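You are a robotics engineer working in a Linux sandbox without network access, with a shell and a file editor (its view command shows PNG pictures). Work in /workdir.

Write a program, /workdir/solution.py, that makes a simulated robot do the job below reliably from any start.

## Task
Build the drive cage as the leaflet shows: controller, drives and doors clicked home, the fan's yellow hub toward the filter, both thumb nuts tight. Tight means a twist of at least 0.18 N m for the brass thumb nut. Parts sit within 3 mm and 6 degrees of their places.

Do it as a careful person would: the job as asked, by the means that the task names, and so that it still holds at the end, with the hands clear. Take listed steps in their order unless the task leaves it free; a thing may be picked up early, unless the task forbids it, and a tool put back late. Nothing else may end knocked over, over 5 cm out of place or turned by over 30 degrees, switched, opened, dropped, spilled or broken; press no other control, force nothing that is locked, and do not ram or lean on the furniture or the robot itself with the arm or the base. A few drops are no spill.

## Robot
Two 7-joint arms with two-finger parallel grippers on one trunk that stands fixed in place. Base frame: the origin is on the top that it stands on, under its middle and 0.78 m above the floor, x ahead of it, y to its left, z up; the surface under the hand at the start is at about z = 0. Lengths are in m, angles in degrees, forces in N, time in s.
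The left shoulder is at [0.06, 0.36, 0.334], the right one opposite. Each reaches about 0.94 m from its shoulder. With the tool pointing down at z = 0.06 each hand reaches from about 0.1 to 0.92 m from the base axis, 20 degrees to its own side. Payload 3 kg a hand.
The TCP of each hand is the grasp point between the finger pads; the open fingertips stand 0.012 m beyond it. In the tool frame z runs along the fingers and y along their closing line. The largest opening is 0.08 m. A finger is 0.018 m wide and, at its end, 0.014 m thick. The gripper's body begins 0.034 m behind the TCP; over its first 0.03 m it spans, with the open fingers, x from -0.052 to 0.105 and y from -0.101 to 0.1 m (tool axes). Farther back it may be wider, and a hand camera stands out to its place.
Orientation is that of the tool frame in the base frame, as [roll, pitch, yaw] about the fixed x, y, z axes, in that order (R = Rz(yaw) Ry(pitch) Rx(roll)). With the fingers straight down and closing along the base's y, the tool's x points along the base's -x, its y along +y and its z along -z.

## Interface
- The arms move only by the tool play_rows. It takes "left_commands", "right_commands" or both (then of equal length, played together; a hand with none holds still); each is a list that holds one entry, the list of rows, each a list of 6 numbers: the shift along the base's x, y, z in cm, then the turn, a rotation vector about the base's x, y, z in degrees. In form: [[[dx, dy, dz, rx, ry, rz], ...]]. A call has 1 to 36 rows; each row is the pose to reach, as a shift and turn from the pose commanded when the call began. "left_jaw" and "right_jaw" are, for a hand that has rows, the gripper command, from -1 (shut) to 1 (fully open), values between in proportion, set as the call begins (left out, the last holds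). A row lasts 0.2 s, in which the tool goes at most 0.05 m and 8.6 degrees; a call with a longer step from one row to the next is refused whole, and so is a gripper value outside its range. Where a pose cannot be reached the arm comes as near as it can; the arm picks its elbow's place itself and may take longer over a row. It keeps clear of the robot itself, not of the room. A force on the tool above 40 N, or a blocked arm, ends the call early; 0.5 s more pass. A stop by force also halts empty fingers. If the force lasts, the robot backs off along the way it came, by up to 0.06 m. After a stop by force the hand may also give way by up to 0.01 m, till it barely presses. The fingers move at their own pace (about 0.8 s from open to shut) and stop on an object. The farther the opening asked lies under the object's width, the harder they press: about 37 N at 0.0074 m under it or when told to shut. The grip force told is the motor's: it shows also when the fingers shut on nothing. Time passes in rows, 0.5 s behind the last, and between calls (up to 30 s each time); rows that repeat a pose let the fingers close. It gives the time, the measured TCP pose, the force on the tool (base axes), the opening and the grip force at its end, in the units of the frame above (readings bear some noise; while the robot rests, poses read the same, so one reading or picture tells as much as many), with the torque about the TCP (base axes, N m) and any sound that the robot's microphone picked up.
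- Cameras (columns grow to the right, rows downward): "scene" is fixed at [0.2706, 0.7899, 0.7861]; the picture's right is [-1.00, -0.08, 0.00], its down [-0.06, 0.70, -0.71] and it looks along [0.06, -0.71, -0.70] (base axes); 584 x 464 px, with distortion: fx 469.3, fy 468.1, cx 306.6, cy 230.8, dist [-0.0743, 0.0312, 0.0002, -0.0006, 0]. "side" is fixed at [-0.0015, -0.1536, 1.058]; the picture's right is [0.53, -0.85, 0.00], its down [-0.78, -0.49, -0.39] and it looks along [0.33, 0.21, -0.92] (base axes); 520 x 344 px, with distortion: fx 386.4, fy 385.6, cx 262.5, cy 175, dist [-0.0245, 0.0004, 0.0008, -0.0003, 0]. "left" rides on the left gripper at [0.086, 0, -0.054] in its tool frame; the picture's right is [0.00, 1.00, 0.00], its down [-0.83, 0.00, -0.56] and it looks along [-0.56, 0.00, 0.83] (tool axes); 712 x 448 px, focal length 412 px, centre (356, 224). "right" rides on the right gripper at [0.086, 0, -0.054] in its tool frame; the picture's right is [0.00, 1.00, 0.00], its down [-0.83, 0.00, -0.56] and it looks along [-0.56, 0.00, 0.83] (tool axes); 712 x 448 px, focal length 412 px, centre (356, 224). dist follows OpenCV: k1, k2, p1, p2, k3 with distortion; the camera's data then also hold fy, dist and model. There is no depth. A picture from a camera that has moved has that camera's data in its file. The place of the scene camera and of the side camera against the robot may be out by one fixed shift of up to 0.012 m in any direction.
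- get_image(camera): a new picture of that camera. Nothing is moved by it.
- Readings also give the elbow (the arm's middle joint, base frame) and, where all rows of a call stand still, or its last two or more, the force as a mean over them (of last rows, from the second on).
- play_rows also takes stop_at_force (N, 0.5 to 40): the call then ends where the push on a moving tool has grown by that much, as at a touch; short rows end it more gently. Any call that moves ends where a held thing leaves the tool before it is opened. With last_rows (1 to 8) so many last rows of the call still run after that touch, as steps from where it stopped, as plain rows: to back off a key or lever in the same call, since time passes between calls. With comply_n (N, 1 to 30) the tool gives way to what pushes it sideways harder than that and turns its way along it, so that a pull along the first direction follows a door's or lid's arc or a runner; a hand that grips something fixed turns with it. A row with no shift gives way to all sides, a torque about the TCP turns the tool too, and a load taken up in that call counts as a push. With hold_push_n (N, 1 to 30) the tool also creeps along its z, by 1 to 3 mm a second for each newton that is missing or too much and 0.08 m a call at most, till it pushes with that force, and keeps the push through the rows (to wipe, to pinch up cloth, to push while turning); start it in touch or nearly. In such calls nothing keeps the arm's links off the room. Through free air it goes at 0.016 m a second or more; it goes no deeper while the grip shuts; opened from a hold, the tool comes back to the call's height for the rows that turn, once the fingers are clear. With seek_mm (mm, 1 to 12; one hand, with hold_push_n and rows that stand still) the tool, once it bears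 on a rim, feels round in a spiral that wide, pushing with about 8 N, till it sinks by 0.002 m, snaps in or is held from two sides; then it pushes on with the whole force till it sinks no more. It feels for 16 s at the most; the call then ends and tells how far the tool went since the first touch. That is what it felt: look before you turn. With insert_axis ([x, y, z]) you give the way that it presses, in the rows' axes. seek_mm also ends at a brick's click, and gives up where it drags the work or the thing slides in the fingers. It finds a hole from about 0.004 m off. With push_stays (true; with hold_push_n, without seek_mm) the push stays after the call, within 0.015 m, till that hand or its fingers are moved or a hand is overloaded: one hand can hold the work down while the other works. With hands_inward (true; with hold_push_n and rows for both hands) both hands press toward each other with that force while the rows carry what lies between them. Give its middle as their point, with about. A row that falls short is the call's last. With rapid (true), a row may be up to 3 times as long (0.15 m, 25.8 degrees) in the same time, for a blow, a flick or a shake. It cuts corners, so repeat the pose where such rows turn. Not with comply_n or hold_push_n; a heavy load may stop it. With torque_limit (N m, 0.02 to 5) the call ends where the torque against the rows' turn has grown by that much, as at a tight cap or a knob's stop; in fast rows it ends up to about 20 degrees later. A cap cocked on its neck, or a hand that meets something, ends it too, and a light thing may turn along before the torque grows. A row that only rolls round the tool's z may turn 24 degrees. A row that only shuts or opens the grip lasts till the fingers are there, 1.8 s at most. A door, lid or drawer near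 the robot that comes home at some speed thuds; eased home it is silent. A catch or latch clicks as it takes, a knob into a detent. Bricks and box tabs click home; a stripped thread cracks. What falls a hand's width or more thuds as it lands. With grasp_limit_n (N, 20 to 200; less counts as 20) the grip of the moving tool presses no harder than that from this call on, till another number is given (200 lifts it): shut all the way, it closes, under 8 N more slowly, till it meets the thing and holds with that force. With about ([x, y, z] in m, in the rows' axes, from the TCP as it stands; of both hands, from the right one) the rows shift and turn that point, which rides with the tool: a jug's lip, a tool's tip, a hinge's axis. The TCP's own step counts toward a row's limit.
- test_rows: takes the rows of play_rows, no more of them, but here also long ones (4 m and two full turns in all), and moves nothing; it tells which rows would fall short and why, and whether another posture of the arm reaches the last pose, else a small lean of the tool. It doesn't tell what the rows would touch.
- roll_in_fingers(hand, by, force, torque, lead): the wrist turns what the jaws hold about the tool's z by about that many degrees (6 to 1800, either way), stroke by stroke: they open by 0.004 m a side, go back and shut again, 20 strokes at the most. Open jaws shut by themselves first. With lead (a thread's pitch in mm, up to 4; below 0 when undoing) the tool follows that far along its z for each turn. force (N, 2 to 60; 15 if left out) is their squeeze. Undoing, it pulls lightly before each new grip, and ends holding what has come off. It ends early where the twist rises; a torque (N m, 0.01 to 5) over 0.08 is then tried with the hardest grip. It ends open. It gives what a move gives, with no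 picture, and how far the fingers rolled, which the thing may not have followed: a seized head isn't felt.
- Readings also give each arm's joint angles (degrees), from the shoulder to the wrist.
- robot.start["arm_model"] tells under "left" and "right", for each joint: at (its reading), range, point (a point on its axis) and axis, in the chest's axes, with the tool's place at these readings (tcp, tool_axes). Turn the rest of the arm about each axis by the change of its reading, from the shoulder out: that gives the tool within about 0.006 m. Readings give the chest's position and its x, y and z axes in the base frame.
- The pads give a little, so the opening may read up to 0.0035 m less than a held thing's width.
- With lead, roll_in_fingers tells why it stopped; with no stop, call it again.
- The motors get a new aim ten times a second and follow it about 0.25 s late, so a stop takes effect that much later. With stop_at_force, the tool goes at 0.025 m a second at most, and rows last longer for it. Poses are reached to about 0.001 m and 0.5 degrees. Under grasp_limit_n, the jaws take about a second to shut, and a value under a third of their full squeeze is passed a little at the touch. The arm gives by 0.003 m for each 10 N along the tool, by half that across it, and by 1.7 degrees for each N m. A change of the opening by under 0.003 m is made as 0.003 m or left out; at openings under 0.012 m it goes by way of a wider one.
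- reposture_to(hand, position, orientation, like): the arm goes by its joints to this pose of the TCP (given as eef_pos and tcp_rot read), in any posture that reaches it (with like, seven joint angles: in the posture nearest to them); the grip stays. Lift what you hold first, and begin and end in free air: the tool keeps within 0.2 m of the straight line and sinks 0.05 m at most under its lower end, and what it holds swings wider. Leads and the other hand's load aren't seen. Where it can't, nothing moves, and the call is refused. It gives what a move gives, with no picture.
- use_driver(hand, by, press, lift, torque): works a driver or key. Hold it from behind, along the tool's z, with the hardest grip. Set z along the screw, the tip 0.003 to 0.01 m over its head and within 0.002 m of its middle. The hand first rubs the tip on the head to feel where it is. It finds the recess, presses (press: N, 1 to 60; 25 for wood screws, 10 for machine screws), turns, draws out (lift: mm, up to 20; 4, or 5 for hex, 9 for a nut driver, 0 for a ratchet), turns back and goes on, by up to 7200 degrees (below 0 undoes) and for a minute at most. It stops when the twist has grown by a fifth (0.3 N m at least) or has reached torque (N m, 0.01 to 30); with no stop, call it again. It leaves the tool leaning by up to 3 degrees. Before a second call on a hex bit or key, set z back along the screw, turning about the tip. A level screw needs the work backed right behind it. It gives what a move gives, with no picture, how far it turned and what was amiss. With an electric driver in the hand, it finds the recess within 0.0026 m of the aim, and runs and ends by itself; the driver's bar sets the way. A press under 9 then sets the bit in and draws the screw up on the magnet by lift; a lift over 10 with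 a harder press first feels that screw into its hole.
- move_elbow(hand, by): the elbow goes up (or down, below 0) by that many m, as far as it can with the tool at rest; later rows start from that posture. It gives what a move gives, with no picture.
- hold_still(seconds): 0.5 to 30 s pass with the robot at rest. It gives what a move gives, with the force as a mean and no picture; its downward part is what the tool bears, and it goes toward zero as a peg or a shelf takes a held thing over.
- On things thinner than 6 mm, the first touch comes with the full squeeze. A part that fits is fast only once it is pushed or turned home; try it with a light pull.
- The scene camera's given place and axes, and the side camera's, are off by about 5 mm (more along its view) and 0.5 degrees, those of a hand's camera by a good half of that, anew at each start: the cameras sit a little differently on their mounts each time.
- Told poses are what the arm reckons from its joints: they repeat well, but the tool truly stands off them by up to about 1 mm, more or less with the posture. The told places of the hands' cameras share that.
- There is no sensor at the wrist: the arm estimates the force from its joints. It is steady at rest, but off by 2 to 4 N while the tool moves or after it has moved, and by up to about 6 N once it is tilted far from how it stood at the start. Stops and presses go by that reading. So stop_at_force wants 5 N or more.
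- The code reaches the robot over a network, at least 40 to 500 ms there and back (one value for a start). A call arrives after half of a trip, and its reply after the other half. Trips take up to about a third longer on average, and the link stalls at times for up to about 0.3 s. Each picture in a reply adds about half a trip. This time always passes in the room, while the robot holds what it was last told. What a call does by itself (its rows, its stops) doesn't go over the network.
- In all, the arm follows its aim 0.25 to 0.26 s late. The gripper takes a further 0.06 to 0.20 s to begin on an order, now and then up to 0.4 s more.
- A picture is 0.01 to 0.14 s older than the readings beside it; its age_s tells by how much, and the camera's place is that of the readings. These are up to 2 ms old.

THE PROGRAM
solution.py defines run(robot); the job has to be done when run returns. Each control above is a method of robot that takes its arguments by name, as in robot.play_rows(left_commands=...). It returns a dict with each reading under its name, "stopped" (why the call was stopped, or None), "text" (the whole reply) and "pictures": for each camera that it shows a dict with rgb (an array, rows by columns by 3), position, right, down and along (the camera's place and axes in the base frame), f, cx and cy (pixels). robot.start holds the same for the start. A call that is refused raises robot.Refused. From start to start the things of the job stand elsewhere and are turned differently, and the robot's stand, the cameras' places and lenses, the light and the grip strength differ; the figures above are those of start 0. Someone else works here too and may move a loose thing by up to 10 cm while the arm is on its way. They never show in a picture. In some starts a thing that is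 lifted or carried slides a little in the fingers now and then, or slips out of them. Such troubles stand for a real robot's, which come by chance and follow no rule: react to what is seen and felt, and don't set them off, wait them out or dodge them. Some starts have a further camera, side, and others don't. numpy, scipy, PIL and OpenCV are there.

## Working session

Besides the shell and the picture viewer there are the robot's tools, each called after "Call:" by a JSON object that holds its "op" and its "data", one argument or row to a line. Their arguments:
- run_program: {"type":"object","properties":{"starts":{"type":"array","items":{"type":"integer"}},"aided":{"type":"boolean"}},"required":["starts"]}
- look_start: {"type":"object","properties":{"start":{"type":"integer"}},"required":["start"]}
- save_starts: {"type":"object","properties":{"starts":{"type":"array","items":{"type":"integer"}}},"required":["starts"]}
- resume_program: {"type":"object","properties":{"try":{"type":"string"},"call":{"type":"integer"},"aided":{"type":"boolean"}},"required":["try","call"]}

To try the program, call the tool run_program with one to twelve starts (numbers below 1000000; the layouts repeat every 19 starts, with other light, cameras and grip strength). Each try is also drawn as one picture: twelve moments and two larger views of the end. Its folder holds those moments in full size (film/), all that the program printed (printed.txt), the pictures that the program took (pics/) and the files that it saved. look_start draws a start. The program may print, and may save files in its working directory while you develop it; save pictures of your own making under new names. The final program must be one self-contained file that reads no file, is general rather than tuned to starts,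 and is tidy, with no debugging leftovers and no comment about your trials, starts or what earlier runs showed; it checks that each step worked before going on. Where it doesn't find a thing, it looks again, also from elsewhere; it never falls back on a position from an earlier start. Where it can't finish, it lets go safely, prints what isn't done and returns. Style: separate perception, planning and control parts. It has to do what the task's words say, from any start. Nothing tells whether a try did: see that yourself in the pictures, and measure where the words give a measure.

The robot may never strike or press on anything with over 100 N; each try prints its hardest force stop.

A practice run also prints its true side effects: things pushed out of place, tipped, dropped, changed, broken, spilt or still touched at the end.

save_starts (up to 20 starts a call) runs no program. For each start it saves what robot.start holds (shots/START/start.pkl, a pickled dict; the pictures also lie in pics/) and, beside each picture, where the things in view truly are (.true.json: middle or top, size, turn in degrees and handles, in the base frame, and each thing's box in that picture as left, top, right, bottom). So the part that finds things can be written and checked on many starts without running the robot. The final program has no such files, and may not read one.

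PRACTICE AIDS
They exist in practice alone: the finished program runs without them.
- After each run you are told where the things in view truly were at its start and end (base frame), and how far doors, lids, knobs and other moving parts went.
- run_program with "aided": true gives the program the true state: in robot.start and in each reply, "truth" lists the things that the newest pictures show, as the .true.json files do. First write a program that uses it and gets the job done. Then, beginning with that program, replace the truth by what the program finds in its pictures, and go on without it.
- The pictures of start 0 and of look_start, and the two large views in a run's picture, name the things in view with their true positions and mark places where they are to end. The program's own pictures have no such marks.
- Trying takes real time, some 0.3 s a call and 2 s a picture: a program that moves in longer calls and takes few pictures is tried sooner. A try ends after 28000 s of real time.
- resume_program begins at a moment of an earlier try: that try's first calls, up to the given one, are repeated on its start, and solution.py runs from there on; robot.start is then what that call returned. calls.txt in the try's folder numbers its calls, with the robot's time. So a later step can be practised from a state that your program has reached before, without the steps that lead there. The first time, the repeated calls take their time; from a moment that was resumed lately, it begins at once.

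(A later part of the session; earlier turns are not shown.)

```bash
cd /workdir && cat src/a_geometry.py src/b_shapes.py
```

```text
"""Builds the drive cage: controller, drives, fan, filter, doors, lock bar and thumb nuts.

The file has four parts: geometry and the shapes of the parts, perception (the hand cameras and
model fitting), planning (kinematics, clearance, grasps) and control (motions and the job itself).
Lengths are in metres and angles in degrees, except that shapes are written in millimetres.
"""
import copy
import functools
import heapq
import itertools

import cv2
import numpy as np
from scipy import ndimage
from scipy.spatial import ConvexHull
from scipy.spatial.transform import Rotation

MM = 1e-3
HANDS = ("left", "right")


# ======================================================================================
# Geometry
# ======================================================================================

def unit(v):
    v = np.asarray(v, float)
    return v / np.maximum(np.linalg.norm(v, axis=-1, keepdims=True), 1e-12)


def shift(x=0.0, y=0.0, z=0.0):
    T = np.eye(4)
    T[:3, 3] = x, y, z
    return T


def turn(axis, degrees):
    """The pose that turns about "x", "y" or "z"."""
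    i, j = {"x": (1, 2), "y": (2, 0), "z": (0, 1)}[axis]
    c, s = np.cos(np.radians(degrees)), np.sin(np.radians(degrees))
    T = np.eye(4)
    T[i, i], T[i, j], T[j, i], T[j, j] = c, -s, s, c
    return T


def frame(position, rotation):
    T = np.eye(4)
    T[:3, :3], T[:3, 3] = rotation, position
    return T


def inverse(T):
    return frame(-T[:3, :3].T @ T[:3, 3], T[:3, :3].T)


def carry(T, points):
    return np.asarray(points) @ T[:3, :3].T + T[:3, 3]


def twist(step):
    """The pose for a shift and a rotation vector (radians)."""
    return frame(step[:3], cv2.Rodrigues(np.array(step[3:6], float))[0])


def rotation_vector(R):
    return Rotation.from_matrix(R).as_rotvec()


def gap_between(A, B):
    """How far two poses are apart: metres and degrees."""
    cosine = (np.trace(A[:3, :3].T @ B[:3, :3]) - 1) / 2
    return np.linalg.norm(A[:3, 3] - B[:3, 3]), np.degrees(np.arccos(np.clip(cosine, -1, 1)))


def blend(A, B, shares):
    """Poses on the straight way from A to B."""
    spin = rotation_vector(B[:3, :3] @ A[:3, :3].T)
    return [frame(A[:3, 3] + s * (B[:3, 3] - A[:3, 3]), cv2.Rodrigues(s * spin)[0] @ A[:3, :3])
            for s in shares]


def heading(T):
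    return np.degrees(np.arctan2(T[1, 0], T[0, 0]))


class Solid:
    """A convex body of one colour. `bevel` is the radius of its edges; `plain` edges are not fitted."""

    def __init__(self, corners_mm, colour, bevel=0.0, plain=False):
        self.corners = np.array(corners_mm, float) * MM
        self.colour, self.bevel, self.plain = colour, bevel * MM, plain
        hull = ConvexHull(self.corners)
        planes = np.unique(np.round(hull.equations, 7) + 0.0, axis=0)
        self.normals, self.offsets = planes[:, :3], -planes[:, 3]
        self.centre = (self.corners.min(0) + self.corners.max(0)) / 2
        self.radius = np.linalg.norm(self.corners - self.centre, axis=1).max()
        on = np.abs(self.corners @ self.normals.T - self.offsets) < 1e-6
        self.edges = []
        for a, b in itertools.combinations(range(len(planes)), 2):
            ends = self.corners[on[:, a] & on[:, b]]
            if len(ends) == 2:
                self.edges.append((ends[0], ends[1], a, b))


def box(xs, ys, zs, colour, **more):
    return Solid(list(itertools.product(xs, ys, zs)), colour, **more)


def prism(outline, axis, span, colour, **more):
    """An outline in the two other axes, drawn out along axis 0, 1 or 2."""
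    return Solid([np.insert(np.array(p, float), axis, w) for p in outline for w in span], colour, **more)


def disc(centre, radius, axis, span, colour, sides=16, **more):
    angles = np.arange(sides) * 2 * np.pi / sides
    reach = radius * 2 / (1 + np.cos(np.pi / sides))
    return prism(np.array(centre) + reach * np.c_[np.cos(angles), np.sin(angles)], axis, span, colour, **more)


def pm(half):
    return -half, half


def clipped(a, b, corner):
    """The outline of a rectangle with half sides a and b and cut corners."""
    return [(s * (a - c), t * (b - corner + c)) for s in (-1, 1) for t in (-1, 1) for c in (0, corner)]


class Shape:
    """A rigid thing made of solids, with points along its edges for fitting it to pictures."""

    def __init__(self, solids, spacing=1.5):
        self.solids = solids
        self.corners = np.vstack([s.corners for s in solids])
        self.centre = (self.corners.min(0) + self.corners.max(0)) / 2
        self.radius = np.linalg.norm(self.corners - self.centre, axis=1).max()
        rows = []
        for index, solid in enumerate(solids):
            for start, end, a, b in ([] if solid.plain else solid.edges):
                length = np.linalg.norm(end - start)
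                usable = length - 2 * solid.bevel
                if usable < 0.6 * MM:
                    continue
                count = max(1, int(usable / (spacing * MM)))
                for share in (solid.bevel + usable * (np.arange(count) + 0.5) / count) / length:
                    rows.append(np.r_[start + share * (end - start), (end - start) / length,
                                      solid.normals[a], solid.normals[b], solid.bevel, index, a, b])
        rows = np.array(rows).reshape(-1, 16)
        self.points, self.tangents = rows[:, 0:3], rows[:, 3:6]
        self.side_a, self.side_b = rows[:, 6:9], rows[:, 9:12]
        self.bevels, self.owners, self.faces = rows[:, 12], rows[:, 13].astype(int), rows[:, 14:].astype(int)

    def cast(self, origin, rays):
        """For unit rays from one point: distance, solid (-1 for none) and normal of the first hit."""
        depth, which, normal = np.full(len(rays), np.inf), np.full(len(rays), -1), np.zeros((len(rays), 3))
        for index, solid in enumerate(self.solids):
            to_centre = solid.centre - origin
            near = np.flatnonzero(to_centre @ to_centre - (rays @ to_centre) ** 2 <= solid.radius ** 2)
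            if not len(near):
                continue
            slope = rays[near] @ solid.normals.T
            slope[slope == 0] = 1e-12
            reach = (solid.offsets - solid.normals @ origin) / slope
            entries = np.where(slope < 0, reach, -np.inf)
            face, entry = entries.argmax(1), entries.max(1)
            hit = (entry < np.where(slope > 0, reach, np.inf).min(1)) & (entry > 0) & (entry < depth[near])
            depth[near[hit]], which[near[hit]], normal[near[hit]] = entry[hit], index, solid.normals[face[hit]]
        return depth, which, normal


class Boxes:
    """A set of boxes, each with its centre, its axes (as columns) and its half sides."""

    def __init__(self, centres, axes, halves):
        self.centres, self.axes, self.halves = centres.reshape(-1, 3), axes.reshape(-1, 3, 3), halves.reshape(-1, 3)

    @classmethod
    def spanning(cls, *spans_mm, margin=0.0):
        spans = np.array(spans_mm, float).reshape(-1, 3, 2) * MM
        return cls(spans.mean(2), np.tile(np.eye(3), (len(spans), 1, 1)), np.ptp(spans, axis=2) / 2 + margin * MM)

    @classmethod
    def around(cls, shape):
        return cls.spanning(*[np.c_[s.corners.min(0), s.corners.max(0)] / MM for s in shape.solids])

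    def __add__(self, other):
        return Boxes(np.r_[self.centres, other.centres], np.r_[self.axes, other.axes], np.r_[self.halves, other.halves])

    def grown(self, margin_mm):
        return Boxes(self.centres, self.axes, self.halves + margin_mm * MM)

    def at(self, poses):
        """The set placed at one pose, or one copy at each of many."""
        poses = np.reshape(poses, (-1, 4, 4))
        centres = np.einsum("nab,mb->nma", poses[:, :3, :3], self.centres) + poses[:, None, :3, 3]
        return Boxes(centres, poses[:, None, :3, :3] @ self.axes, np.tile(self.halves, (len(poses), 1)))

    def corners(self):
        signs = np.array(list(itertools.product((-1, 1), repeat=3)))
        return self.centres[:, None] + (signs * self.halves[:, None]) @ self.axes.transpose(0, 2, 1)

    def clearances(self, other, far=0.03):
        """For each box the gap to the nearest of `other`: at most `far`, and below zero where they overlap."""
        local = np.abs(np.einsum("mna,nab->mnb", self.centres[:, None] - other.centres, other.axes))
        rough = np.linalg.norm(np.maximum(local - other.halves, 0), axis=2) - np.linalg.norm(self.halves, axis=1)[:, None]
        i, j = np.nonzero(rough < far)
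        a, b = self.axes[i].transpose(0, 2, 1), other.axes[j].transpose(0, 2, 1)
        normals = np.concatenate([a, b, unit(np.cross(a[:, :, None], b[:, None]).reshape(-1, 9, 3))], 1)
        gaps = (np.abs(normals @ (other.centres[j] - self.centres[i])[..., None])
                - np.abs(normals @ self.axes[i]) @ self.halves[i, :, None]
                - np.abs(normals @ other.axes[j]) @ other.halves[j, :, None])[..., 0]
        gaps[np.sum(normals ** 2, 2) < 0.5] = -1
        result = np.full(len(self.centres), far)
        np.minimum.at(result, i, gaps.max(1, initial=-1))
        return result

    def clearance(self, other):
        return self.clearances(other).min(initial=0.03)


NO_BOXES = Boxes.spanning()


# --- The shapes. The cage's x runs from the controller to the filter, its y to the studs' side and
# --- its z up from the table. Each part has the cage's axes when it is in place.

COLOURS = {  # as an upward face looks where the table shows as TABLE_GREY
    "black": (42, 41, 42), "slate": (58, 58, 61), "green": (54, 138, 68), "red": (120, 38, 34),
    "yellow": (170, 145, 28), "white": (180, 175, 165), "blue": (42, 85, 154), "orange": (180, 86, 42),
    "brass": (120, 95, 35), "steel": (111, 116, 128), "silver": (150, 150, 152), "grey": (128, 128, 130),
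    "tan": (100, 92, 75), "shade": (19, 24, 21), "finger": (200, 205, 210), "paper": (200, 188, 172),
}
TABLE_GREY = 102.0
RIM, POST_TOP, STUD_TOP = 128.0, 135.8, 156.0
STUDS = ((-100.0, 22.0), (100.0, 22.0))
BAYS = (-50.0, -26.0, -2.0, 22.0)
GUIDES = [(-76.0, 2.2, "red")] + [(x, 7.6, "green") for x in BAYS] + [(52.0, 15.6, "yellow"), (80.0, 5.6, "white")]


def cage_shape():
    solids = [box(pm(104), pm(38), (10, 18), "shade", plain=True), box(pm(124), pm(52), (0, 10), "tan", plain=True)]
    for s in (-1, 1):
        solids += [box(pm(106), (38 * s, 40 * s), (10, RIM - 1.7), "steel"),
                   box((104 * s, 106 * s), pm(38), (10, RIM - 1.7), "steel"),
                   prism([(35.4 * s, 122), (35.4 * s, 126), (37.4 * s, RIM), (40.1 * s, RIM), (40.1 * s, 126.5),
                          (38 * s, 122)], 0, pm(94), "black"),
                   box(pm(94), (37.8 * s, 38 * s), (18, 122), "shade", plain=True)]
        for (x, width, colour), t in itertools.product(GUIDES, (-1, 1)):
            inner, outer = x + t * width / 2, x + t * (width / 2 + 3.2)
            solids.append(prism([(inner, 18), (inner, RIM - 2.4), (inner + 2.2 * t, RIM - 0.1), (outer, RIM - 1.1),
                                 (outer, 18)], 1, (30.8 * s, 35.6 * s), colour))
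    for x, y in STUDS:
        solids += [box((x - 6.5, x + 6.5), (y - 9, y + 9), (105, POST_TOP), "steel", bevel=0.8),
                   disc((x, y), 3, 2, (POST_TOP, STUD_TOP), "silver", sides=8, plain=True)]
    return Shape(solids, spacing=2.5)


def fingers_shape(gap):
    """Both fingers in the tool frame at an opening."""
    solids = []
    for s in (-1, 1):
        face = gap / MM / 2
        solids += [box(pm(9.2), (s * (face + 2.5), s * (face + 9.1)), (-3, 8.9), "black"),
                   box(pm(9.2), (s * face, s * (face + 2.5)), (-3, 8.9), "black", plain=True),
                   box(pm(9.2), (s * face, s * (face + 9.1)), (-7, -3), "black", plain=True),
                   box(pm(9.2), (s * (face + 9.1), s * (face + 13.7)), (-7, 8.9), "finger", plain=True),
                   prism([(s * (face + 7), -6.5), (s * (face + 14), -6.5), (s * (face + 26), -24),
                          (s * (face + 26), -36), (s * (face + 16), -36), (s * (face + 16), -22)],
                         0, pm(10.5), "finger", plain=True)]
    return Shape(solids, spacing=1.0)


def rest_shape(half_length, half_width, height, *holders):
    """A plate with holders, each given by its x and y ranges."""
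    return Shape([box(pm(half_length), pm(half_width), (0, 8), "grey")]
                 + [box(xs, ys, (8, height), "grey", plain=True) for xs, ys in holders], spacing=4)


CAGE = cage_shape()
SHAPES = {
    "cage": CAGE,
    "leaflet": Shape([prism([(-93, 0), (-90, 0), (53, 265), (50, 265)], 0, pm(210), "paper")], spacing=10),
    "drive rest": rest_shape(98, 50, 28, *[((x - 7, x + 7), pm(39)) for x in (-78, -43, -12, 18, 48, 78)]),
    "fan rest": rest_shape(105, 50, 20, ((66, 88), pm(39)), *[((x - 6.5, x + 6.5), pm(39)) for x in (-79, -43, -7, 29)]),
    "bar rest": rest_shape(120, 40, 15, *[((x - 4, x + 4), (7, 33)) for x in pm(61)]),
    "controller": Shape([box((-4, -2.4), pm(35), pm(55), "red"),
                         box((-2.4, 4), pm(19.5), (3, 52.5), "slate", plain=True)]),
    "drive": Shape([box(pm(3.5), pm(35), pm(50), "slate", bevel=1.0),
                    box(pm(3.6), (-30, -14), (-46, 50.05), "green")]),
    "fan": Shape([prism(clipped(35, 35, 1.8), 0, pm(7.5), "slate", bevel=0.3),
                  disc((0, 0), 12.9, 0, (7, 7.55), "yellow")]),
    "filter": Shape([box(pm(2.5), pm(34), (-64, 45.8), "white", bevel=0.5),
                     box(pm(2.5), (-29, -5), (45.8, 64.5), "white", bevel=0.8),
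                     box(pm(2.55), pm(29), (-6, 40), "slate", plain=True),
                     box(pm(2.55), pm(29), (-58, -12), "slate", plain=True)]),
    "door": Shape([box(pm(11), pm(40), (-8.7, -0.9), "black", bevel=1.0),
                   box(pm(3.5), pm(34.7), (-14.5, -8.7), "black"),
                   box(pm(4), (-34.3, -2.3), (-0.9, 14.4), "blue", bevel=1.0)]),
    "bar": Shape([prism(clipped(110, 9, 1.2), 2, pm(4), "orange", bevel=0.3)]
                 + [disc((x, 0), 3.4, 2, pm(4.02), "shade", sides=12) for x in pm(100)]),
    "nut": Shape([disc((0, 0), 12.8, 2, (-2.5, 6.5), "brass", sides=20),
                  disc((0, 0), 6, 2, (-6.5, -2.5), "brass", sides=12, plain=True),
                  disc((0, 0), 3.3, 2, (6, 6.52), "shade", sides=12)]),
}
RESTS = {"controller": ("drive rest", (42, 0)), "fan": ("fan rest", (-77, 0)), "bar": ("bar rest", (0, -20))}


class Place:
    """Where a part belongs in the cage's frame. It meets the cage at the height `mouth`, and may be let go
    up to `drop` above its place; `symmetries` are turns that leave it the same."""

    def __init__(self, kind, position, mouth, drop, clicks=False, symmetries=(np.eye(4),)):
        self.kind, self.pose, self.clicks, self.symmetries = kind, shift(*np.array(position) * MM), clicks, symmetries
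        self.entry = mouth * MM - SHAPES[kind].corners[:, 2].min() - self.pose[2, 3]
        self.drop = drop * MM


def leaflet_places():
    """All places in the leaflet's order."""
    return ([Place("controller", (-72.8, 0, 75), RIM, 80, clicks=True)]
            + [Place("drive", (x, 0, 70), RIM, 80, clicks=True) for x in BAYS]
            + [Place("fan", (52, 0, 97), RIM, 40), Place("filter", (80, 0, 84), RIM, 80)]
            + [Place("door", (x, 0, 136.7), RIM, 0, clicks=True) for x in BAYS]
            + [Place("bar", (0, STUDS[0][1], POST_TOP + 4), STUD_TOP, 9, symmetries=(np.eye(4), turn("z", 180)))]
            + [Place("nut", (x, y, POST_TOP + 14.5), STUD_TOP, 0, symmetries=[turn("z", a) for a in range(0, 360, 30)])
               for x, y in STUDS])
```

```bash
cd /workdir && cat src/c_edges.py src/d_search.py
```

```text
# ======================================================================================
# Perception
# ======================================================================================

def table_colour(rgb):
    """The raw colour of the grey that fills most of a picture."""
    pixels = np.asarray(rgb, float)[::4, ::4].reshape(-1, 3)
    level = pixels.mean(1)
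    neutral = pixels[(np.ptp(pixels, axis=1) < 0.3 * level) & (level > 0.6 * np.median(level))]
    return np.median(neutral if len(neutral) > 200 else pixels, axis=0)


class Picture:
    """A hand camera's picture, with the pose and opening of the hand that took it. `hands` are the bodies
    (shape, pose) of both hands at that time, and `robot` the corners of all boxes of the robot that hide the view."""

    def __init__(self, data, hand, tool, gap, hands=(), robot=()):
        self.hand, self.tool, self.gap, self.hands, self.robot = hand, tool, gap, list(hands), list(robot)
        self.focal, self.centre = data["f"], np.array([data["cx"], data["cy"]]) - 0.5
        self.rgb = cv2.GaussianBlur(np.asarray(data["rgb"], np.float32), (0, 0), 0.6)
        self.size = np.array(self.rgb.shape[1::-1])

    def balance(self, grey):
        """Makes `grey`, the table's colour in this camera, show as TABLE_GREY, and evens out the arms' shadows."""
        rgb = self.rgb * np.float32(TABLE_GREY / grey)
        small = cv2.resize(rgb, None, fx=1 / 8, fy=1 / 8, interpolation=cv2.INTER_AREA)
        level = small.mean(2)
        plain = ((np.ptp(small, axis=2) < 0.12 * level) & (level > 55) & (level < 165)).astype(np.float32)
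        light, share = (cv2.GaussianBlur(w, (0, 0), 5) + 0.05 for w in (plain * level / TABLE_GREY, plain))
        self.rgb = rgb / cv2.resize(light / share, rgb.shape[1::-1])[..., None]

    def project(self, points):
        """Pixels of points in the camera's frame."""
        return self.focal * points[..., :2] / np.maximum(points[..., 2:], 1e-4) + self.centre

    def rays(self, pixels):
        flat = (np.asarray(pixels, float) - self.centre) / self.focal
        return unit(np.concatenate([flat, np.ones(flat.shape[:-1] + (1,))], -1))

    def shows(self, pixels, border=0):
        return np.all((pixels >= border) & (pixels <= self.size - 1 - border), axis=-1)


class Sight:
    """A picture with its camera's pose, the way up and the other bodies (shape, pose), all in one frame."""

    def __init__(self, picture, camera, others=(), up=(0.0, 0.0, 1.0)):
        self.picture, self.camera, self.others, self.up = picture, camera, list(others), np.array(up)

    def render(self, bodies, pixels):
        """Distance, body, solid and expected colour at each pixel; what hits no body shows the table."""
        rays = self.picture.rays(pixels) @ self.camera[:3, :3].T
        depth, body, solid = np.full(len(rays), np.inf), np.full(len(rays), -1), np.full(len(rays), -1)
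        colour = np.full((len(rays), 3), TABLE_GREY)
        for index, (shape, pose) in enumerate(bodies):
            origin, local = carry(inverse(pose), self.camera[:3, 3]), rays @ pose[:3, :3]
            to_centre = shape.centre - origin
            near = np.flatnonzero(to_centre @ to_centre - np.maximum(local @ to_centre, 0) ** 2 <= shape.radius ** 2)
            if not len(near):
                continue
            distance, which, normal = shape.cast(origin, local[near])
            hit = distance < depth[near]
            upward = normal[hit] @ (self.up @ pose[:3, :3])
            palette = np.array([COLOURS[s.colour] for s in shape.solids], float)
            colour[near[hit]] = palette[which[hit]] * (0.5 + 0.5 * np.clip(upward, -0.2, 1))[:, None]
            depth[near[hit]], body[near[hit]], solid[near[hit]] = distance[hit], index, which[hit]
        return depth, body, solid, colour


class Outline:
    """The edges of a shape that should show in a sight, each with the step in colour to look for."""

    LEAST_STEP = 26.0

    def __init__(self, shape, pose, sight):
        self.sight = sight
        picture, to_camera = sight.picture, inverse(sight.camera) @ pose
        eye = inverse(to_camera)[:3, 3]
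        view = unit(shape.points - eye)
        facing_a, facing_b = (np.sum(side * view, 1) < 0 for side in (shape.side_a, shape.side_b))
        outward = unit(np.cross(shape.tangents, view))
        outward *= np.sign(np.sum(outward * (shape.side_a + shape.side_b), 1))[:, None]
        rounding = shape.bevels[:, None] * (outward - shape.side_a - shape.side_b)
        contour = facing_a != facing_b
        points = shape.points + np.where(contour[:, None], rounding, 0)
        local = carry(to_camera, points)
        ids = np.flatnonzero((contour | (facing_a & facing_b & (shape.bevels < 0.4 * MM))) & (local[:, 2] > 0.02)
                             & (np.abs(np.sum(view * shape.tangents, 1)) < 0.97)
                             & picture.shows(picture.project(local), 4))
        sharp = carry(to_camera, shape.points[ids])
        pixels = picture.project(sharp)
        along = unit(picture.project(sharp + 1e-4 * shape.tangents[ids] @ to_camera[:3, :3].T) - pixels)
        across = along[:, ::-1] * [1, -1]
        depth, body, solid, colour = (
            a.reshape((4, len(ids)) + a.shape[1:]) for a in sight.render(
                [(shape, pose)] + sight.others, np.vstack([pixels + k * across for k in (-1.6, -0.05, 0.05, 1.6)])))
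        distance = np.linalg.norm(sharp, axis=1)
        own = (body == 0) & (solid == shape.owners[ids]) & (np.abs(depth - distance) < 2 * MM)
        hidden = ((body != 0) & (depth < distance - 2 * MM)).any(0)
        step = colour[3] - colour[0]
        strength = np.linalg.norm(step, axis=1)
        keep = (own[1] | own[2]) & ~hidden & (strength > self.LEAST_STEP) & (
            np.sum((colour[2] - colour[1]) * step, 1) > 0.5 * strength ** 2)
        self.ids, self.points, self.across = ids[keep], points[ids[keep]], across[keep]
        self.direction, self.strength = unit(step[keep]).astype(np.float32), strength[keep]
        self.colours = np.array([s.colour for s in shape.solids])[shape.owners[self.ids]]
        edges = shape.owners[self.ids] * 10000 + shape.faces[self.ids] @ [100, 1]
        _, edge, counts = np.unique(edges, return_inverse=True, return_counts=True)
        self.share = 1 / np.maximum(1, counts[edge] / 4)  # points of one edge share its errors
        self.found = self.weight = None

    def pixels(self, pose):
        return self.sight.picture.project(carry(inverse(self.sight.camera) @ pose, self.points))

    def search(self, pose, radius):
        """Finds each edge point in the picture, within `radius` pixels across the edge."""
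        pixels = self.pixels(pose)
        self.found, self.weight = pixels, np.zeros(len(pixels))
        if not len(pixels):
            return
        offsets = np.arange(-radius - 1.5, radius + 1.51, 0.5)
        line = pixels[:, None] + offsets[:, None] * self.across[:, None]
        profile = 0
        for k in (-1.5, 0, 1.5):
            at = (line + k * self.across[:, None, ::-1] * [1, -1]).astype(np.float32)
            profile = profile + cv2.remap(self.sight.picture.rgb, at[..., 0], at[..., 1], cv2.INTER_CUBIC,
                                          borderMode=cv2.BORDER_REPLICATE) / 3
        level = np.einsum("nsc,nc->ns", profile, self.direction)
        slope = level[:, 4:] - level[:, :-4]
        left, middle, right = slope[:, :-2], slope[:, 1:-1], slope[:, 2:]
        places = offsets[3:-3]
        merit = np.minimum(middle / self.strength[:, None], 0.6) * np.exp(-0.5 * (places / radius) ** 2)
        merit[(middle < left) | (middle <= right) | (middle < 7)] = 0
        rows, best = np.arange(len(pixels)), merit.argmax(1)
        a, b, c = left[rows, best], middle[rows, best], right[rows, best]
        offset = places[best] + 0.25 * np.clip((c - a) / np.maximum(2 * b - a - c, 1e-6), -1, 1)
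        self.found = pixels + offset[:, None] * self.across
        self.weight = np.where(merit[rows, best] > 0, np.clip(b / 30, 0, 1) ** 2, 0)

    def misses(self, pose):
        return np.sum((self.found - self.pixels(pose)) * self.across, 1)

    def equations(self, pose, scale):
        """Misses in pixels, their robust weights, the points, and how a shift of a point changes its miss."""
        world, camera = carry(pose, self.points), self.sight.camera
        local = carry(inverse(camera), world)
        depth = np.maximum(local[:, 2:], 1e-3)
        pull = np.c_[self.across, -np.sum(self.across * local[:, :2], 1) / depth[:, 0]] * self.sight.picture.focal / depth
        miss = self.misses(pose)
        weight = self.weight * self.share / (1 + (miss / scale) ** 2) ** 2 / max(0.5, scale / 2) ** 2
        return miss, weight, world, pull @ camera[:3, :3].T

    def matched(self, pose, within=1.2):
        return (self.weight > 0) & (np.abs(self.misses(pose)) < within)


class Fit:
    """A fitted pose, the number of edge points that the pictures bear out, and their share: each colour counts."""

    def __init__(self, pose, outlines):
        self.pose, self.outlines = pose, outlines
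        matched = np.concatenate([o.matched(pose) for o in outlines])
        colours = np.concatenate([o.colours for o in outlines])
        weights = np.minimum(1, np.concatenate([o.strength for o in outlines]) / 80) ** 2
        totals = np.array([(weights * (colours == c)).sum() for c in np.unique(colours)])
        shares = np.array([(weights * matched * (colours == c)).sum() for c in np.unique(colours)]) / totals
        self.count = int(matched.sum())
        self.support = float(np.average(shares, weights=np.sqrt(totals))) if len(totals) else 0.0


def fit_pose(shape, pose, sights, slack, radii=(6, 3, 2), axes=np.eye(3)):
    """Fits a pose to the sights' edges. `slack` is how far it may be off: three shifts in mm and three turns
    in degrees, along `axes`."""
    prior, both = pose, np.kron(np.eye(2), axes)
    stiffness = both @ np.diag(1 / np.r_[np.array(slack[:3]) * MM, np.radians(slack[3:])] ** 2) @ both.T
    outlines = []
    for radius in radii:
        outlines = [Outline(shape, pose, sight) for sight in sights]
        for outline in outlines:
            outline.search(pose, radius)
        for scale in (radius, radius / 2, radius / 2, radius / 2.5):
            information = stiffness.copy()
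            drive = stiffness @ np.r_[prior[:3, 3] - pose[:3, 3], rotation_vector(prior[:3, :3] @ pose[:3, :3].T)]
            for outline in outlines:
                miss, weight, world, pull = outline.equations(pose, scale)
                rows = np.c_[pull, np.cross(world - pose[:3, 3], pull)]
                information += rows.T @ (rows * weight[:, None])
                drive += rows.T @ (miss * weight)
            step = np.linalg.solve(information, drive)
            pose = frame(pose[:3, 3] + step[:3], twist(step)[:3, :3] @ pose[:3, :3])
    return Fit(pose, outlines)


def fit_mount(mount, told, fingers, sights=(), cage=np.eye(4), radii=(5, 3, 2, 2)):
    """Fits where a camera sits on its hand, from a picture of the fingers and from sights of the cage.
    Returns the mount and the cage's pose."""
    stiffness = np.diag(1 / np.r_[[4 * MM] * 3, np.radians([0.4] * 3), [0.1, 0.1, 1.0 * MM],
                                  np.radians([0.15, 0.15, 30])] ** 2)
    level = shift(*cage[:2, 3]) @ turn("z", heading(cage))
    for radius in radii:
        own = Outline(fingers_shape(fingers.gap), np.eye(4), Sight(fingers, mount, up=(0, 0, -1)))
        views = [Outline(CAGE, cage, Sight(s.picture, s.picture.tool @ mount, s.others)) for s in sights]
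        for outline in [own] + views:
            outline.search(np.eye(4) if outline is own else cage, radius)
        for scale in (radius, radius / 2, radius / 2, radius / 2.5):
            information = stiffness.copy()
            drive = stiffness @ np.concatenate([
                np.r_[a[:3, 3] - b[:3, 3], rotation_vector(a[:3, :3] @ b[:3, :3].T)]
                for a, b in ((told, mount), (level, cage))])
            for outline in [own] + views:
                on_cage = outline is not own
                tool = outline.sight.picture.tool if on_cage else np.eye(4)
                outline.sight.camera = tool @ mount
                miss, weight, world, pull = outline.equations(cage if on_cage else np.eye(4), scale)
                lever = np.cross(world - outline.sight.camera[:3, 3], pull)
                rows = np.c_[-pull @ tool[:3, :3], -lever @ tool[:3, :3],
                             on_cage * np.c_[pull, np.cross(world - cage[:3, 3], pull)]]
                weight = weight * (0.03 if on_cage else 1.0)  # the arm's own errors enter the cage's views
                information += rows.T @ (rows * weight[:, None])
                drive += rows.T @ (miss * weight)
            step = np.linalg.solve(information, drive)
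            mount, cage = (frame(T[:3, 3] + s[:3], twist(s)[:3, :3] @ T[:3, :3])
                           for T, s in ((mount, step[:6]), (cage, step[6:])))
    return mount, cage


# --- Searching the table. Each colour of the shapes belongs to a tint that can be told apart in a picture.

TINTS = ("black", "dark", "green", "red", "gold", "white", "blue", "orange", "cream", "table")
TINT_OF = {"black": "black", "slate": "dark", "green": "green", "red": "red", "yellow": "gold",
           "brass": "gold", "white": "white", "blue": "blue", "orange": "orange", "tan": "cream", "paper": "cream"}


def ramp(values, low, high):
    return np.clip((values - low) / (high - low), 0, 1)


def tint_maps(rgb):
    """For each pixel and tint, how well they agree: 0 to 1."""
    hue, saturation, value = cv2.split(cv2.cvtColor(np.maximum(rgb, 1), cv2.COLOR_RGB2HSV))

    def band(centre, half, least_saturation, least_value):
        return (ramp(np.abs((hue - centre + 180) % 360 - 180), half + 6, half) * ramp(value, least_value - 12, least_value)
                * ramp(saturation, 0.6 * least_saturation, least_saturation))

    maps = {"green": band(132, 24, 0.4, 48), "red": band(0, 9, 0.42, 45), "gold": band(48, 12, 0.42, 55),
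            "blue": band(216, 9, 0.52, 60), "orange": band(21, 8, 0.55, 70),
            "white": ramp(value, 125, 160) * ramp(saturation, 0.35, 0.22),
            "cream": np.maximum(band(32, 18, 0.1, 80), ramp(value, 145, 170)) * ramp(saturation, 0.45, 0.35),
            "table": ramp(saturation, 0.16, 0.08) * ramp(value, 45, 65)}
    dull = 1 - np.max([maps[t] for t in ("green", "red", "gold", "blue")], 0)
    maps["black"], maps["dark"] = dull * ramp(value, 72, 52), dull * ramp(value, 90, 70)
    return np.stack([maps[t] for t in TINTS], -1).astype(np.float32)


class Scan:
    """A sight in the base frame prepared for searching: its tints, and how far it sees past known things."""

    def __init__(self, sight):
        self.sight, picture = sight, sight.picture
        self.to_camera = inverse(sight.camera)
        self.tints = tint_maps(picture.rgb)
        hidden = np.zeros(picture.rgb.shape[:2], np.uint8)
        for corners in picture.robot:
            local = carry(self.to_camera, corners)
            if local[:, 2].min() > 0.005:
                cv2.fillConvexPoly(hidden, cv2.convexHull(picture.project(local).astype(np.int32)), 1)
        self.reach = np.where(cv2.dilate(hidden, np.ones((11, 11), np.uint8)) > 0, 0, 9).astype(np.float32)

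    def explain(self, shape, pose):
        """Takes a known body into account: nothing is looked for in it or behind it."""
        picture = self.sight.picture
        corners = picture.project(carry(self.to_camera @ pose, shape.corners))
        low, high = (np.clip(c, 0, picture.size).astype(int) for c in (corners.min(0) - 4, corners.max(0) + 4))
        if (high - low).min() < 4:
            return
        pixels = np.stack(np.meshgrid(np.arange(low[0], high[0], 2), np.arange(low[1], high[1], 2)), -1)
        depth = self.sight.render([(shape, pose)], pixels.reshape(-1, 2))[0].reshape(pixels.shape[:2])
        depth = cv2.erode(np.minimum(depth - 8 * MM, 9).astype(np.float32), np.ones((3, 3), np.uint8))
        patch = self.reach[low[1]:high[1], low[0]:high[0]]
        np.minimum(patch, depth.repeat(2, 0).repeat(2, 1)[:patch.shape[0], :patch.shape[1]], out=patch)

    def read(self, points):
        """The rows and columns of points in the picture, and whether it shows them."""
        picture, local = self.sight.picture, carry(self.to_camera, points)
        pixels = picture.project(local)
        column, row = np.moveaxis(np.rint(np.clip(pixels, 0, picture.size - 1)).astype(int), -1, 0)
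        seen = picture.shows(pixels) & (local[..., 2] > 0.03) & (np.linalg.norm(local, axis=-1) < self.reach[row, column])
        return (row, column), seen


class Stance:
    """One way in which a part can rest, with sample points of how it then looks from each direction.
    Its pose is given by x, y, the height of what it stands on, and its heading."""

    STEP, SIDE, SAMPLES = 0.22, 9, 30

    def __init__(self, kind, rotation, mark_mm, mark_tint, yaws=360):
        self.kind, self.shape, self.yaws = kind, SHAPES[kind], yaws
        heights = carry(rotation, self.shape.corners)[:, 2]
        self.pose, self.top = shift(z=-heights.min()) @ rotation, np.ptp(heights)
        self.mark, self.mark_tint = carry(self.pose, np.array(mark_mm) * MM), TINTS.index(mark_tint)
        self.solid_tints = np.array([TINTS.index(TINT_OF[s.colour]) if s.colour in TINT_OF else -1
                                     for s in self.shape.solids] + [-1])
        self.groups = [t for t in np.unique(self.solid_tints) if t >= 0] + [-1]  # the last group lies outside
        count = (self.SIDE ** 2, len(self.groups) * self.SAMPLES)
        self.points, self.tints, self.weights = np.zeros(count + (3,)), np.zeros(count, int), np.zeros(count)
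        self.ready = np.zeros(count[0], bool)

    def placed(self, x, y, z, yaw):
        return shift(x, y, z) @ turn("z", yaw) @ self.pose

    def sample(self, key):
        """Samples each tint of the part, and the surroundings, as they show from one direction."""
        flat = (np.array(divmod(key, self.SIDE)) - self.SIDE // 2) * self.STEP
        toward = unit(np.r_[flat, np.sqrt(max(0.1, 1 - flat @ flat))])
        centre, corners = carry(self.pose, self.shape.centre), carry(self.pose, self.shape.corners)
        u = unit(np.cross([0, 1, 0], toward))
        v, pitch = np.cross(toward, u), max(0.8 * MM, self.shape.radius / 70)
        a, b = np.meshgrid(*[np.arange(w.min() - 7 * pitch, w.max() + 7 * pitch, pitch)
                             for w in ((corners - centre) @ u, (corners - centre) @ v)])
        eye = centre + toward
        rays = unit(centre + a[..., None] * u + b[..., None] * v - eye)
        depth, which, normal = self.shape.cast(carry(inverse(self.pose), eye), rays.reshape(-1, 3) @ self.pose[:3, :3])
        depth, which, upward = (w.reshape(a.shape) for w in (depth, which, normal @ self.pose[2, :3]))
        away, nearest = ndimage.distance_transform_edt(which < 0, return_indices=True)
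        points, tints = eye + rays * depth[tuple(nearest)][..., None], self.solid_tints[which[tuple(nearest)]]
        exposed = np.exp((points[..., 2] - self.top) / (0.03 if self.top < 0.2 else 1.0))  # low points may be hidden
        exposed *= np.where(which < 0, 1, 0.1 + 0.9 * np.clip(upward, 0, 1))  # and sides lie in the shade
        for g, tint in enumerate(self.groups):
            inside = (which >= 0) & (tints == tint)
            where = inside if tint >= 0 else (away > 2) & (away < 6) & (tints >= 0)
            area = np.cumsum(exposed[where]) * pitch ** 2
            if len(area):
                picks = np.searchsorted(area, (np.arange(self.SAMPLES) * 0.618 + 0.3) % 1 * area[-1])
                part = slice(g * self.SAMPLES, (g + 1) * self.SAMPLES)
                self.points[key, part], self.tints[key, part] = points[where][picks], tints[where][picks]
                self.weights[key, part] = min(1.0, area[-1] / (60 * MM ** 2))
        self.ready[key] = True

    def scores(self, places, scans):
        """How well the scans bear out the part at each place (rows of x, y, z, yaw): 0 to 1."""
        spin = np.exp(1j * np.radians(places[:, 3]))
        shape = (len(places), len(self.groups))
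        agreed, weighed = np.zeros(shape), np.zeros(shape)
        for scan in scans:
            middle = places[:, :3] + [0, 0, self.top / 2]
            near = np.flatnonzero(scan.sight.picture.shows(scan.sight.picture.project(carry(scan.to_camera, middle)),
                                                           -self.shape.radius * 1200))
            toward = unit(scan.sight.camera[:3, 3] - middle[near])
            flat = (toward[:, 0] + 1j * toward[:, 1]) / spin[near] / self.STEP
            row, column = (np.clip(np.rint(w) + self.SIDE // 2, 0, self.SIDE - 1).astype(int) for w in (flat.real, flat.imag))
            keys = row * self.SIDE + column
            for key in np.unique(keys[~self.ready[keys]]):
                self.sample(key)
            points = self.points[keys]
            turned = (points[..., 0] + 1j * points[..., 1]) * spin[near, None]
            at, seen = scan.read(np.stack([turned.real, turned.imag, points[..., 2]], -1) + places[near, None, :3])
            values, table = scan.tints[(*at, self.tints[keys])], scan.tints[(*at, TINTS.index("table"))]
            values[:, -self.SAMPLES:] = ((1 - values) * (0.4 + 0.6 * table))[:, -self.SAMPLES:]
            weights = (seen * self.weights[keys]).reshape(len(near), len(self.groups), self.SAMPLES)
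            agreed[near] += (values.reshape(weights.shape) * weights).mean(2)
            weighed[near] += weights.mean(2)
        counts = np.minimum(1, weighed / 0.25)
        needed = [self.groups.index(self.mark_tint), -1]
        counts[:, needed], weighed[:, needed] = 1.5, np.maximum(weighed[:, needed], 0.5)
        fits = np.log(0.05 + 0.95 * agreed / np.maximum(weighed, 1e-3))
        return np.exp((counts * fits).sum(1) / counts.sum(1))

    def seeds(self, scans, region, base):
        """Points in the region (x and y ranges) where the scans show the part's mark at its height."""
        spacing = 0.004 if self.shape.radius < 0.2 else 0.02
        x, y = np.meshgrid(*[np.arange(low, high, spacing) for low, high in region])
        points = np.stack([x, y, np.full(x.shape, self.mark[2] + base)], -1)
        share, views = np.zeros(x.shape), np.zeros(x.shape)
        for scan in scans:
            at, seen = scan.read(points)
            share, views = share + seen * scan.tints[(*at, self.mark_tint)], views + seen
        share = cv2.GaussianBlur(share / np.maximum(views, 1), (0, 0), 0.7)
        merit = share - 0.9 * cv2.GaussianBlur(share, (0, 0), 6)
        ridges = merit >= np.minimum(ndimage.maximum_filter(merit, (1, 3)), ndimage.maximum_filter(merit, (3, 1)))
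        return points[ridges & (share > 0.2)][np.argsort(-merit[ridges & (share > 0.2)])[:400]]

    def search(self, scans, region, base, count):
        """The best places in the region, each as (score, pose)."""
        marks = self.seeds(scans, region, base)
        yaws = np.arange(0, self.yaws, 12.0 if self.shape.radius < 0.1 else 5.0)
        back = np.exp(1j * np.radians(yaws)) * (self.mark[0] + 1j * self.mark[1])
        places = np.stack(np.broadcast_arrays(marks[:, :1] - back.real, marks[:, 1:2] - back.imag, base, yaws), -1)
        places = places.reshape(-1, 4)
        scores = np.concatenate([self.scores(places[i:i + 1500], scans) for i in range(0, len(places), 1500)] or [[]])
        found, random = [], np.random.default_rng(0)
        while len(found) < count and scores.max(initial=0) > 0.2:
            best = places[scores.argmax()]
            scores[(np.linalg.norm(places[:, :2] - best[:2], axis=1) < 0.012 + self.shape.radius / 10)
                   & (np.abs((places[:, 3] - best[3] + self.yaws / 2) % self.yaws - self.yaws / 2) < 40)] = 0
            size, stride = 1.0, max(3 * MM, self.shape.radius / 15)
            while size > 0.15:
                trials = best + size * random.normal(size=(50, 4)) * [stride, stride, 2 * MM * (self.top < 0.04), 4]
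                trials[0], trials[:, 2] = best, np.clip(trials[:, 2], 0, 0.02)
                merits = self.scores(trials, scans)
                best, size = trials[merits.argmax()], size * (1.0 if merits.max() > merits[0] + 0.01 else 0.6)
            found.append((merits.max(), self.placed(*best)))
        return found


def lying(kind, mark_mm, mark_tint, tilts, yaws=360):
    return [Stance(kind, turn("y", tilt), mark_mm, mark_tint, yaws) for tilt in tilts]


STANCES = {
    "cage": lying("cage", (-76, -33, 127), "red", (0,)),
    "leaflet": lying("leaflet", (180, -80, 25), "cream", (0,)),
    "controller": lying("controller", (-3.2, 27, 50), "red", (0, 90, -90)),
    "drive": lying("drive", (0, -22, 49), "green", (0, 90, -90)),
    "fan": lying("fan", (0, 0, 33), "dark", (0, 90, -90)),
    "filter": lying("filter", (0, -17, 61), "white", (0, 90, -90)),
    "door": lying("door", (0, -18, 8), "blue", (90, -90, 38, -38, 115, -115)),
    "bar": lying("bar", (0, 0, 4), "orange", (0,), yaws=180),
    "nut": lying("nut", (8, 0, 5), "gold", (0,), yaws=12),
}
```

```bash
cd /workdir && cat src/e_scene.py src/e_view.py
```

```text
# --- What is known of the table.

def hull_boxes(kind):
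    """The room that a thing takes up."""
    if kind == "cage":
        return Boxes.spanning((pm(106), pm(40.2), (0, RIM)), (pm(124), pm(52), (0, 13)), *[
            span for x, y in STUDS for span in (((x - 6.5, x + 6.5), (y - 9, y + 9), (RIM, POST_TOP)),
                                                ((x - 3, x + 3), (y - 3, y + 3), (RIM, STUD_TOP)))])
    if kind == "leaflet":
        return (Boxes.spanning((pm(212), (-30, 4), (0, 303))).at(shift(y=-0.093) @ turn("x", -28.4) @ turn("z", 180))
                + Boxes.spanning((pm(212), (-40, 100), (0, 90)), (pm(212), (20, 100), (90, 200))))
    return Boxes.around(SHAPES[kind])


HULLS = {kind: hull_boxes(kind) for kind in SHAPES}
MAST = Boxes.spanning((pm(52), pm(52), (0, 52)), ((-85, 80), pm(28), (48, 95)), (pm(25), pm(25), (95, 900)))


LEAST_MERIT = 0.2


class Thing:
    """Something on the table. `place` is set once it sits in the cage."""

    def __init__(self, kind, pose, merit=1.0):
        self.kind, self.shape, self.pose, self.merit, self.place = kind, SHAPES[kind], pose, merit, None

    def boxes(self):
        return HULLS[self.kind].at(self.pose)


def refine(kind, pose, sights, radii=(6, 3, 2)):
    """Fits the pose of something that rests on the table."""
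    if kind in ("cage", "leaflet") or kind.endswith("rest"):
        return fit_pose(SHAPES[kind], pose, sights, (15, 15, 0.3, 0.1, 0.1, 5), radii=(3 * radii[0], 2 * radii[0]) + radii
                        if kind != "cage" else radii)
    lean = 2.5 if kind in ("door", "nut") else 1
    return fit_pose(SHAPES[kind], pose, sights, (6, 6, 3, lean, lean, 6), radii=radii)


def table_extent(scans, middle, limits):
    """The x and y ranges of the table around a point of it: as far as the scans show its grey."""
    axes = [np.arange(low, high, 0.005) for low, high in limits]
    x, y = np.meshgrid(*axes, indexing="ij")
    grey, gold, known = np.zeros(x.shape), np.zeros(x.shape), np.zeros(x.shape, bool)
    for scan in scans:
        at, seen = scan.read(np.stack([x, y, np.zeros(x.shape)], -1))
        grey = np.maximum(grey, seen * scan.tints[(*at, TINTS.index("table"))])
        gold, known = np.maximum(gold, seen * scan.tints[(*at, TINTS.index("gold"))]), known | seen
    extent = []
    for axis, band in ((0, np.abs(y - middle[1]) < 0.4), (1, np.abs(x - middle[0]) < 0.25)):
        count = (known & band).sum(1 - axis)
        off = (count > 20) & (((grey * band).sum(1 - axis) < 0.35 * count) | ((gold * band).sum(1 - axis) > 0.18 * count))
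        edges, (low, high) = axes[axis][off], limits[axis]
        extent.append((edges[edges < middle[axis] - 0.2].max(initial=low) + 0.025,
                       edges[edges > middle[axis] + 0.2].min(initial=high) - 0.025))
    return extent


def find(kind, scans, region, occupied, count=1):
    """The best matches for a kind of thing in a region, each as (merit, pose). None lies in `occupied` room."""
    base, sights = 0.0 if kind in ("cage", "leaflet") else 0.008, [scan.sight for scan in scans]
    candidates = []
    for index, stance in enumerate(STANCES[kind]):
        usual = index == 0 or kind == "door"
        candidates += [(score * (1.0 if usual else 0.85), pose)
                       for score, pose in stance.search(scans, region, base, count + (3 if usual else 1))
                       if HULLS[kind].at(pose).clearance(occupied) > -5 * MM]
    fitted, found = [], []
    for score, pose in sorted(candidates, key=lambda c: -c[0])[:6 + 6 * count]:
        fit = refine(kind, pose, sights)
        fitted.append((score * fit.support * min(1.0, fit.count / (0.12 * len(SHAPES[kind].points))), fit.pose))
    for merit, pose in sorted(fitted, key=lambda c: -c[0]):
        if len(found) < count and merit > LEAST_MERIT and HULLS[kind].at(pose).clearance(occupied) > -3 * MM:
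            found.append((merit, pose))
            occupied = occupied + HULLS[kind].grown(6 if kind == "drive" else 0).at(pose)
    return found


def turned_round(thing):
    """The pose in which a plate has the same outline but faces the other way."""
    return thing.pose @ shift(x=2 * thing.shape.solids[0].centre[0]) @ turn("z", 180)


def colour_evidence(shape, pose, rival, sights):
    """How many pixels speak for a pose by their hue, and how many for its rival."""
    def chroma(rgb):
        level = rgb.mean(1, keepdims=True)
        return (rgb - level) / (level + 8)

    votes = []
    for sight in sights:
        picture = sight.picture
        corners = picture.project(carry(inverse(sight.camera) @ pose, shape.corners))
        low, high = (np.clip(c, 0, picture.size).astype(int) for c in (corners.min(0), corners.max(0)))
        pixels = np.stack(np.meshgrid(np.arange(low[0], high[0], 2), np.arange(low[1], high[1], 2)), -1).reshape(-1, 2)
        (_, body, _, ours), (_, rival_body, _, theirs) = (sight.render([(shape, p)] + sight.others, pixels)
                                                          for p in (pose, rival))
        ours, theirs, seen = chroma(ours), chroma(theirs), chroma(picture.rgb[pixels[:, 1], pixels[:, 0]])
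        telling = (body == 0) & (rival_body == 0) & (np.linalg.norm(ours - theirs, axis=1) > 0.4)
        votes += list(np.sum((seen - 0.4 * (ours + theirs)) * (ours - theirs), 1)[telling] > 0)
    return sum(votes), len(votes) - sum(votes)


class Scene:
    """The things on the table, as far as they have been seen."""

    def __init__(self):
        self.things = []
        self.extent = ((-0.05, 0.85), (-0.72, 0.75))
        self.surveyed = False

    def of_kind(self, kind):
        return [thing for thing in self.things if thing.kind == kind]

    @property
    def cage(self):
        return self.of_kind("cage")[0]

    def solid_room(self, without=()):
        """The room that no other part can be in."""
        return sum((t.boxes() for t in self.things if t not in without and not t.kind.endswith("rest")), MAST.grown(-10))

    def boxes(self, without=()):
        """All that an arm must keep clear of. What lies beyond the table's edges is unknown, and so is the
        table itself before it has been surveyed."""
        (_, far), (right, left) = np.array(self.extent) / MM
        right = min(right - 100, -560) if self.surveyed else -560
        room = Boxes.spanning((pm(2000), pm(2000), (-200, 0 if self.surveyed else 170)),
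                              (pm(2000), (right - 500, right), pm(2000)), (pm(2000), (left + 150, 2000), (0, 200)),
                              ((far + 60, 2000), pm(2000), (0, 500)))
        if not self.of_kind("leaflet"):
            room = room + Boxes.spanning(((520, 1000), pm(2000), (0, 270)))
        return sum((thing.boxes() for thing in self.things if thing not in without), room + MAST)


class Vision:
    """Keeps the scene up to date from pictures."""

    def __init__(self, scene):
        self.scene = scene
        self.mounts, self.told, self.greys, self.fingers = {}, {}, {}, {}

    def sight(self, picture, without=()):
        bodies = [(thing.shape, thing.pose) for thing in self.scene.things if thing not in without]
        return Sight(picture, picture.tool @ self.mounts[picture.hand], bodies + picture.hands)

    def scans(self, pictures, without=()):
        scans = [Scan(self.sight(picture, without)) for picture in pictures]
        for thing in self.scene.things:
            if thing not in without:
                self.explain(scans, thing)
        return scans

    @staticmethod
    def explain(scans, thing):
        if not thing.kind.endswith("rest"):
            for scan in scans:
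                scan.explain(thing.shape, thing.pose)

    def learn_camera(self, hand, told, pictures):
        """Takes a camera's colour cast from raw pictures of the table, and its place on the hand from the fingers,
        which alone stay sharp in the mean of the pictures."""
        self.greys[hand] = np.median([table_colour(picture.rgb) for picture in pictures], axis=0)
        for picture in pictures:
            picture.balance(self.greys[hand])
        self.told[hand], self.fingers[hand] = told, copy.copy(pictures[0])
        self.fingers[hand].rgb = np.mean([picture.rgb for picture in pictures], axis=0)
        self.mounts[hand] = fit_mount(told, told, self.fingers[hand], radii=(26, 18, 10, 6, 3, 2))[0]

    def calibrate(self, pictures):
        """Refines the cameras' places and the cage's from pictures of the cage from different sides."""
        cage, poses = self.scene.cage, []
        for hand in self.mounts:
            sights = [self.sight(picture, [cage]) for picture in pictures if picture.hand == hand]
            self.mounts[hand], pose = fit_mount(self.mounts[hand], self.told[hand], self.fingers[hand], sights, cage.pose,
                                                (6, 4, 3, 2, 2))
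            log("mount", hand, inverse(self.told[hand]) @ self.mounts[hand], "cage", pose)  #D
            poses.append(pose)
        cage.pose = blend(*poses, [0.5])[0]

    def discover(self, scans, kind, count, region=None):
        """Adds up to `count` things of a kind to the scene; returns them."""
        found = []
        while len(found) < count:
            matches = find(kind, scans, region or self.scene.extent, self.scene.solid_room(), count - len(found))
            for merit, pose in matches:
                if merit > 0.7 * matches[0][0]:
                    found.append(Thing(kind, pose, merit))
                    self.scene.things.append(found[-1])
                    self.explain(scans, found[-1])
                    for scan in scans:
                        scan.sight.others.append((found[-1].shape, pose))
            if not matches:
                break
        return found

    def find_rests(self, pictures):
        """Adds the rests that the parts stand on."""
        for kind, (name, (x, y)) in RESTS.items():
            if self.of_use(kind) and not self.scene.of_kind(name):
                pose, sights = self.scene.of_kind(kind)[0].pose, [self.sight(picture) for picture in pictures]
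                fit = max((refine(name, shift(*pose[:2, 3]) @ turn("z", heading(pose) + flip) @ shift(x * MM, y * MM), sights)
                           for flip in (0, 180)), key=lambda f: f.support)
                if fit.support > 0.4:
                    self.scene.things.append(Thing(name, fit.pose, fit.support))

    def of_use(self, kind):
        return any(thing.place is None for thing in self.scene.of_kind(kind))

    def track(self, thing, pictures, reach=0.05):
        """Finds a loose thing again in close pictures, within `reach` of where it was. Returns whether it did."""
        sights = [self.sight(picture, [thing]) for picture in pictures]
        fit = refine(thing.kind, thing.pose, sights, (12, 6, 3, 2))
        if fit.support < 0.8:
            region = [(c - reach - thing.shape.radius, c + reach + thing.shape.radius) for c in thing.pose[:2, 3]]
            for _, pose in find(thing.kind, self.scans(pictures, [thing]), region, self.scene.solid_room([thing])):
                fit = max(fit, refine(thing.kind, pose, sights), key=lambda f: f.support)
        fit = self.seated(thing.kind, fit, sights)
        log("track", thing.kind, fit.support, fit.count, inverse(thing.pose) @ fit.pose)  #D
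        if fit.support < 0.55 or fit.count < 0.06 * len(thing.shape.points):
            return False
        thing.pose = fit.pose
        return True

    @staticmethod
    def seated(kind, fit, sights):
        """The fit with the part in exactly one of its stances on the table or a rest, if it nearly is."""
        for stance, base in itertools.product(STANCES[kind], (0.0, 0.008, 0.015)):
            level = fit.pose @ inverse(stance.pose)
            if level[2, 2] > np.cos(np.radians(5)) and abs(fit.pose[2, 3] - stance.pose[2, 3] - base) < 2.5 * MM:
                pose = stance.placed(*fit.pose[:2, 3], base, heading(level))
                exact = fit_pose(SHAPES[kind], pose, sights, (4, 4, 0.15, 0.4, 0.4, 4), (4, 2, 2))
                if exact.support > fit.support - 0.08:
                    return exact
        return fit

    def faces_right_way(self, thing, pictures):
        """Settles which way a plate faces. Returns False where the pictures don't tell."""
        rival = turned_round(thing)
        pro, contra = colour_evidence(thing.shape, thing.pose, rival, [self.sight(p, [thing]) for p in pictures])
        log("facing", thing.kind, pro, contra)  #D
        if max(pro, contra) < 25 + 2.5 * min(pro, contra):
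            return False
        if contra > pro:
            thing.pose = rival
        return True

    def anchored(self, picture, without=()):
        """A sight whose camera pose is corrected by where the cage shows in it."""
        cage = self.scene.cage
        fit = fit_pose(CAGE, cage.pose, [self.sight(picture, [cage])], (0.6, 0.6, 0.6, 0.12, 0.12, 0.12), (4, 2))
        sight = self.sight(picture, without)
        if fit.count > 40:
            sight.camera = cage.pose @ inverse(fit.pose) @ sight.camera
        log(" anchor", picture.hand, fit.support, fit.count, inverse(cage.pose) @ fit.pose)  #D
        return sight

    @staticmethod
    def held_pose(thing, tool, sights):
        """The fit of a held part, which may have slid or turned between the pads."""
        slack, axes = (5, 0.7, 5, 0.8, 8, 0.8), tool[:3, :3]
        fit = fit_pose(thing.shape, thing.pose, sights, slack, (10, 5, 3, 2), axes)
        for dx, dz, angle in itertools.product((0, -8, 8), (0, 8, 16), (0, -12, 12)):
            if fit.support > 0.75:
                break
            guess = tool @ shift(dx * MM, 0, dz * MM) @ turn("y", angle) @ inverse(tool) @ thing.pose
            other = fit_pose(thing.shape, guess, sights, slack, (20, 10, 5, 3, 2), axes)
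            if other.support > fit.support + 0.05 and other.count > 0.5 * fit.count:
                fit = other
        return fit
```

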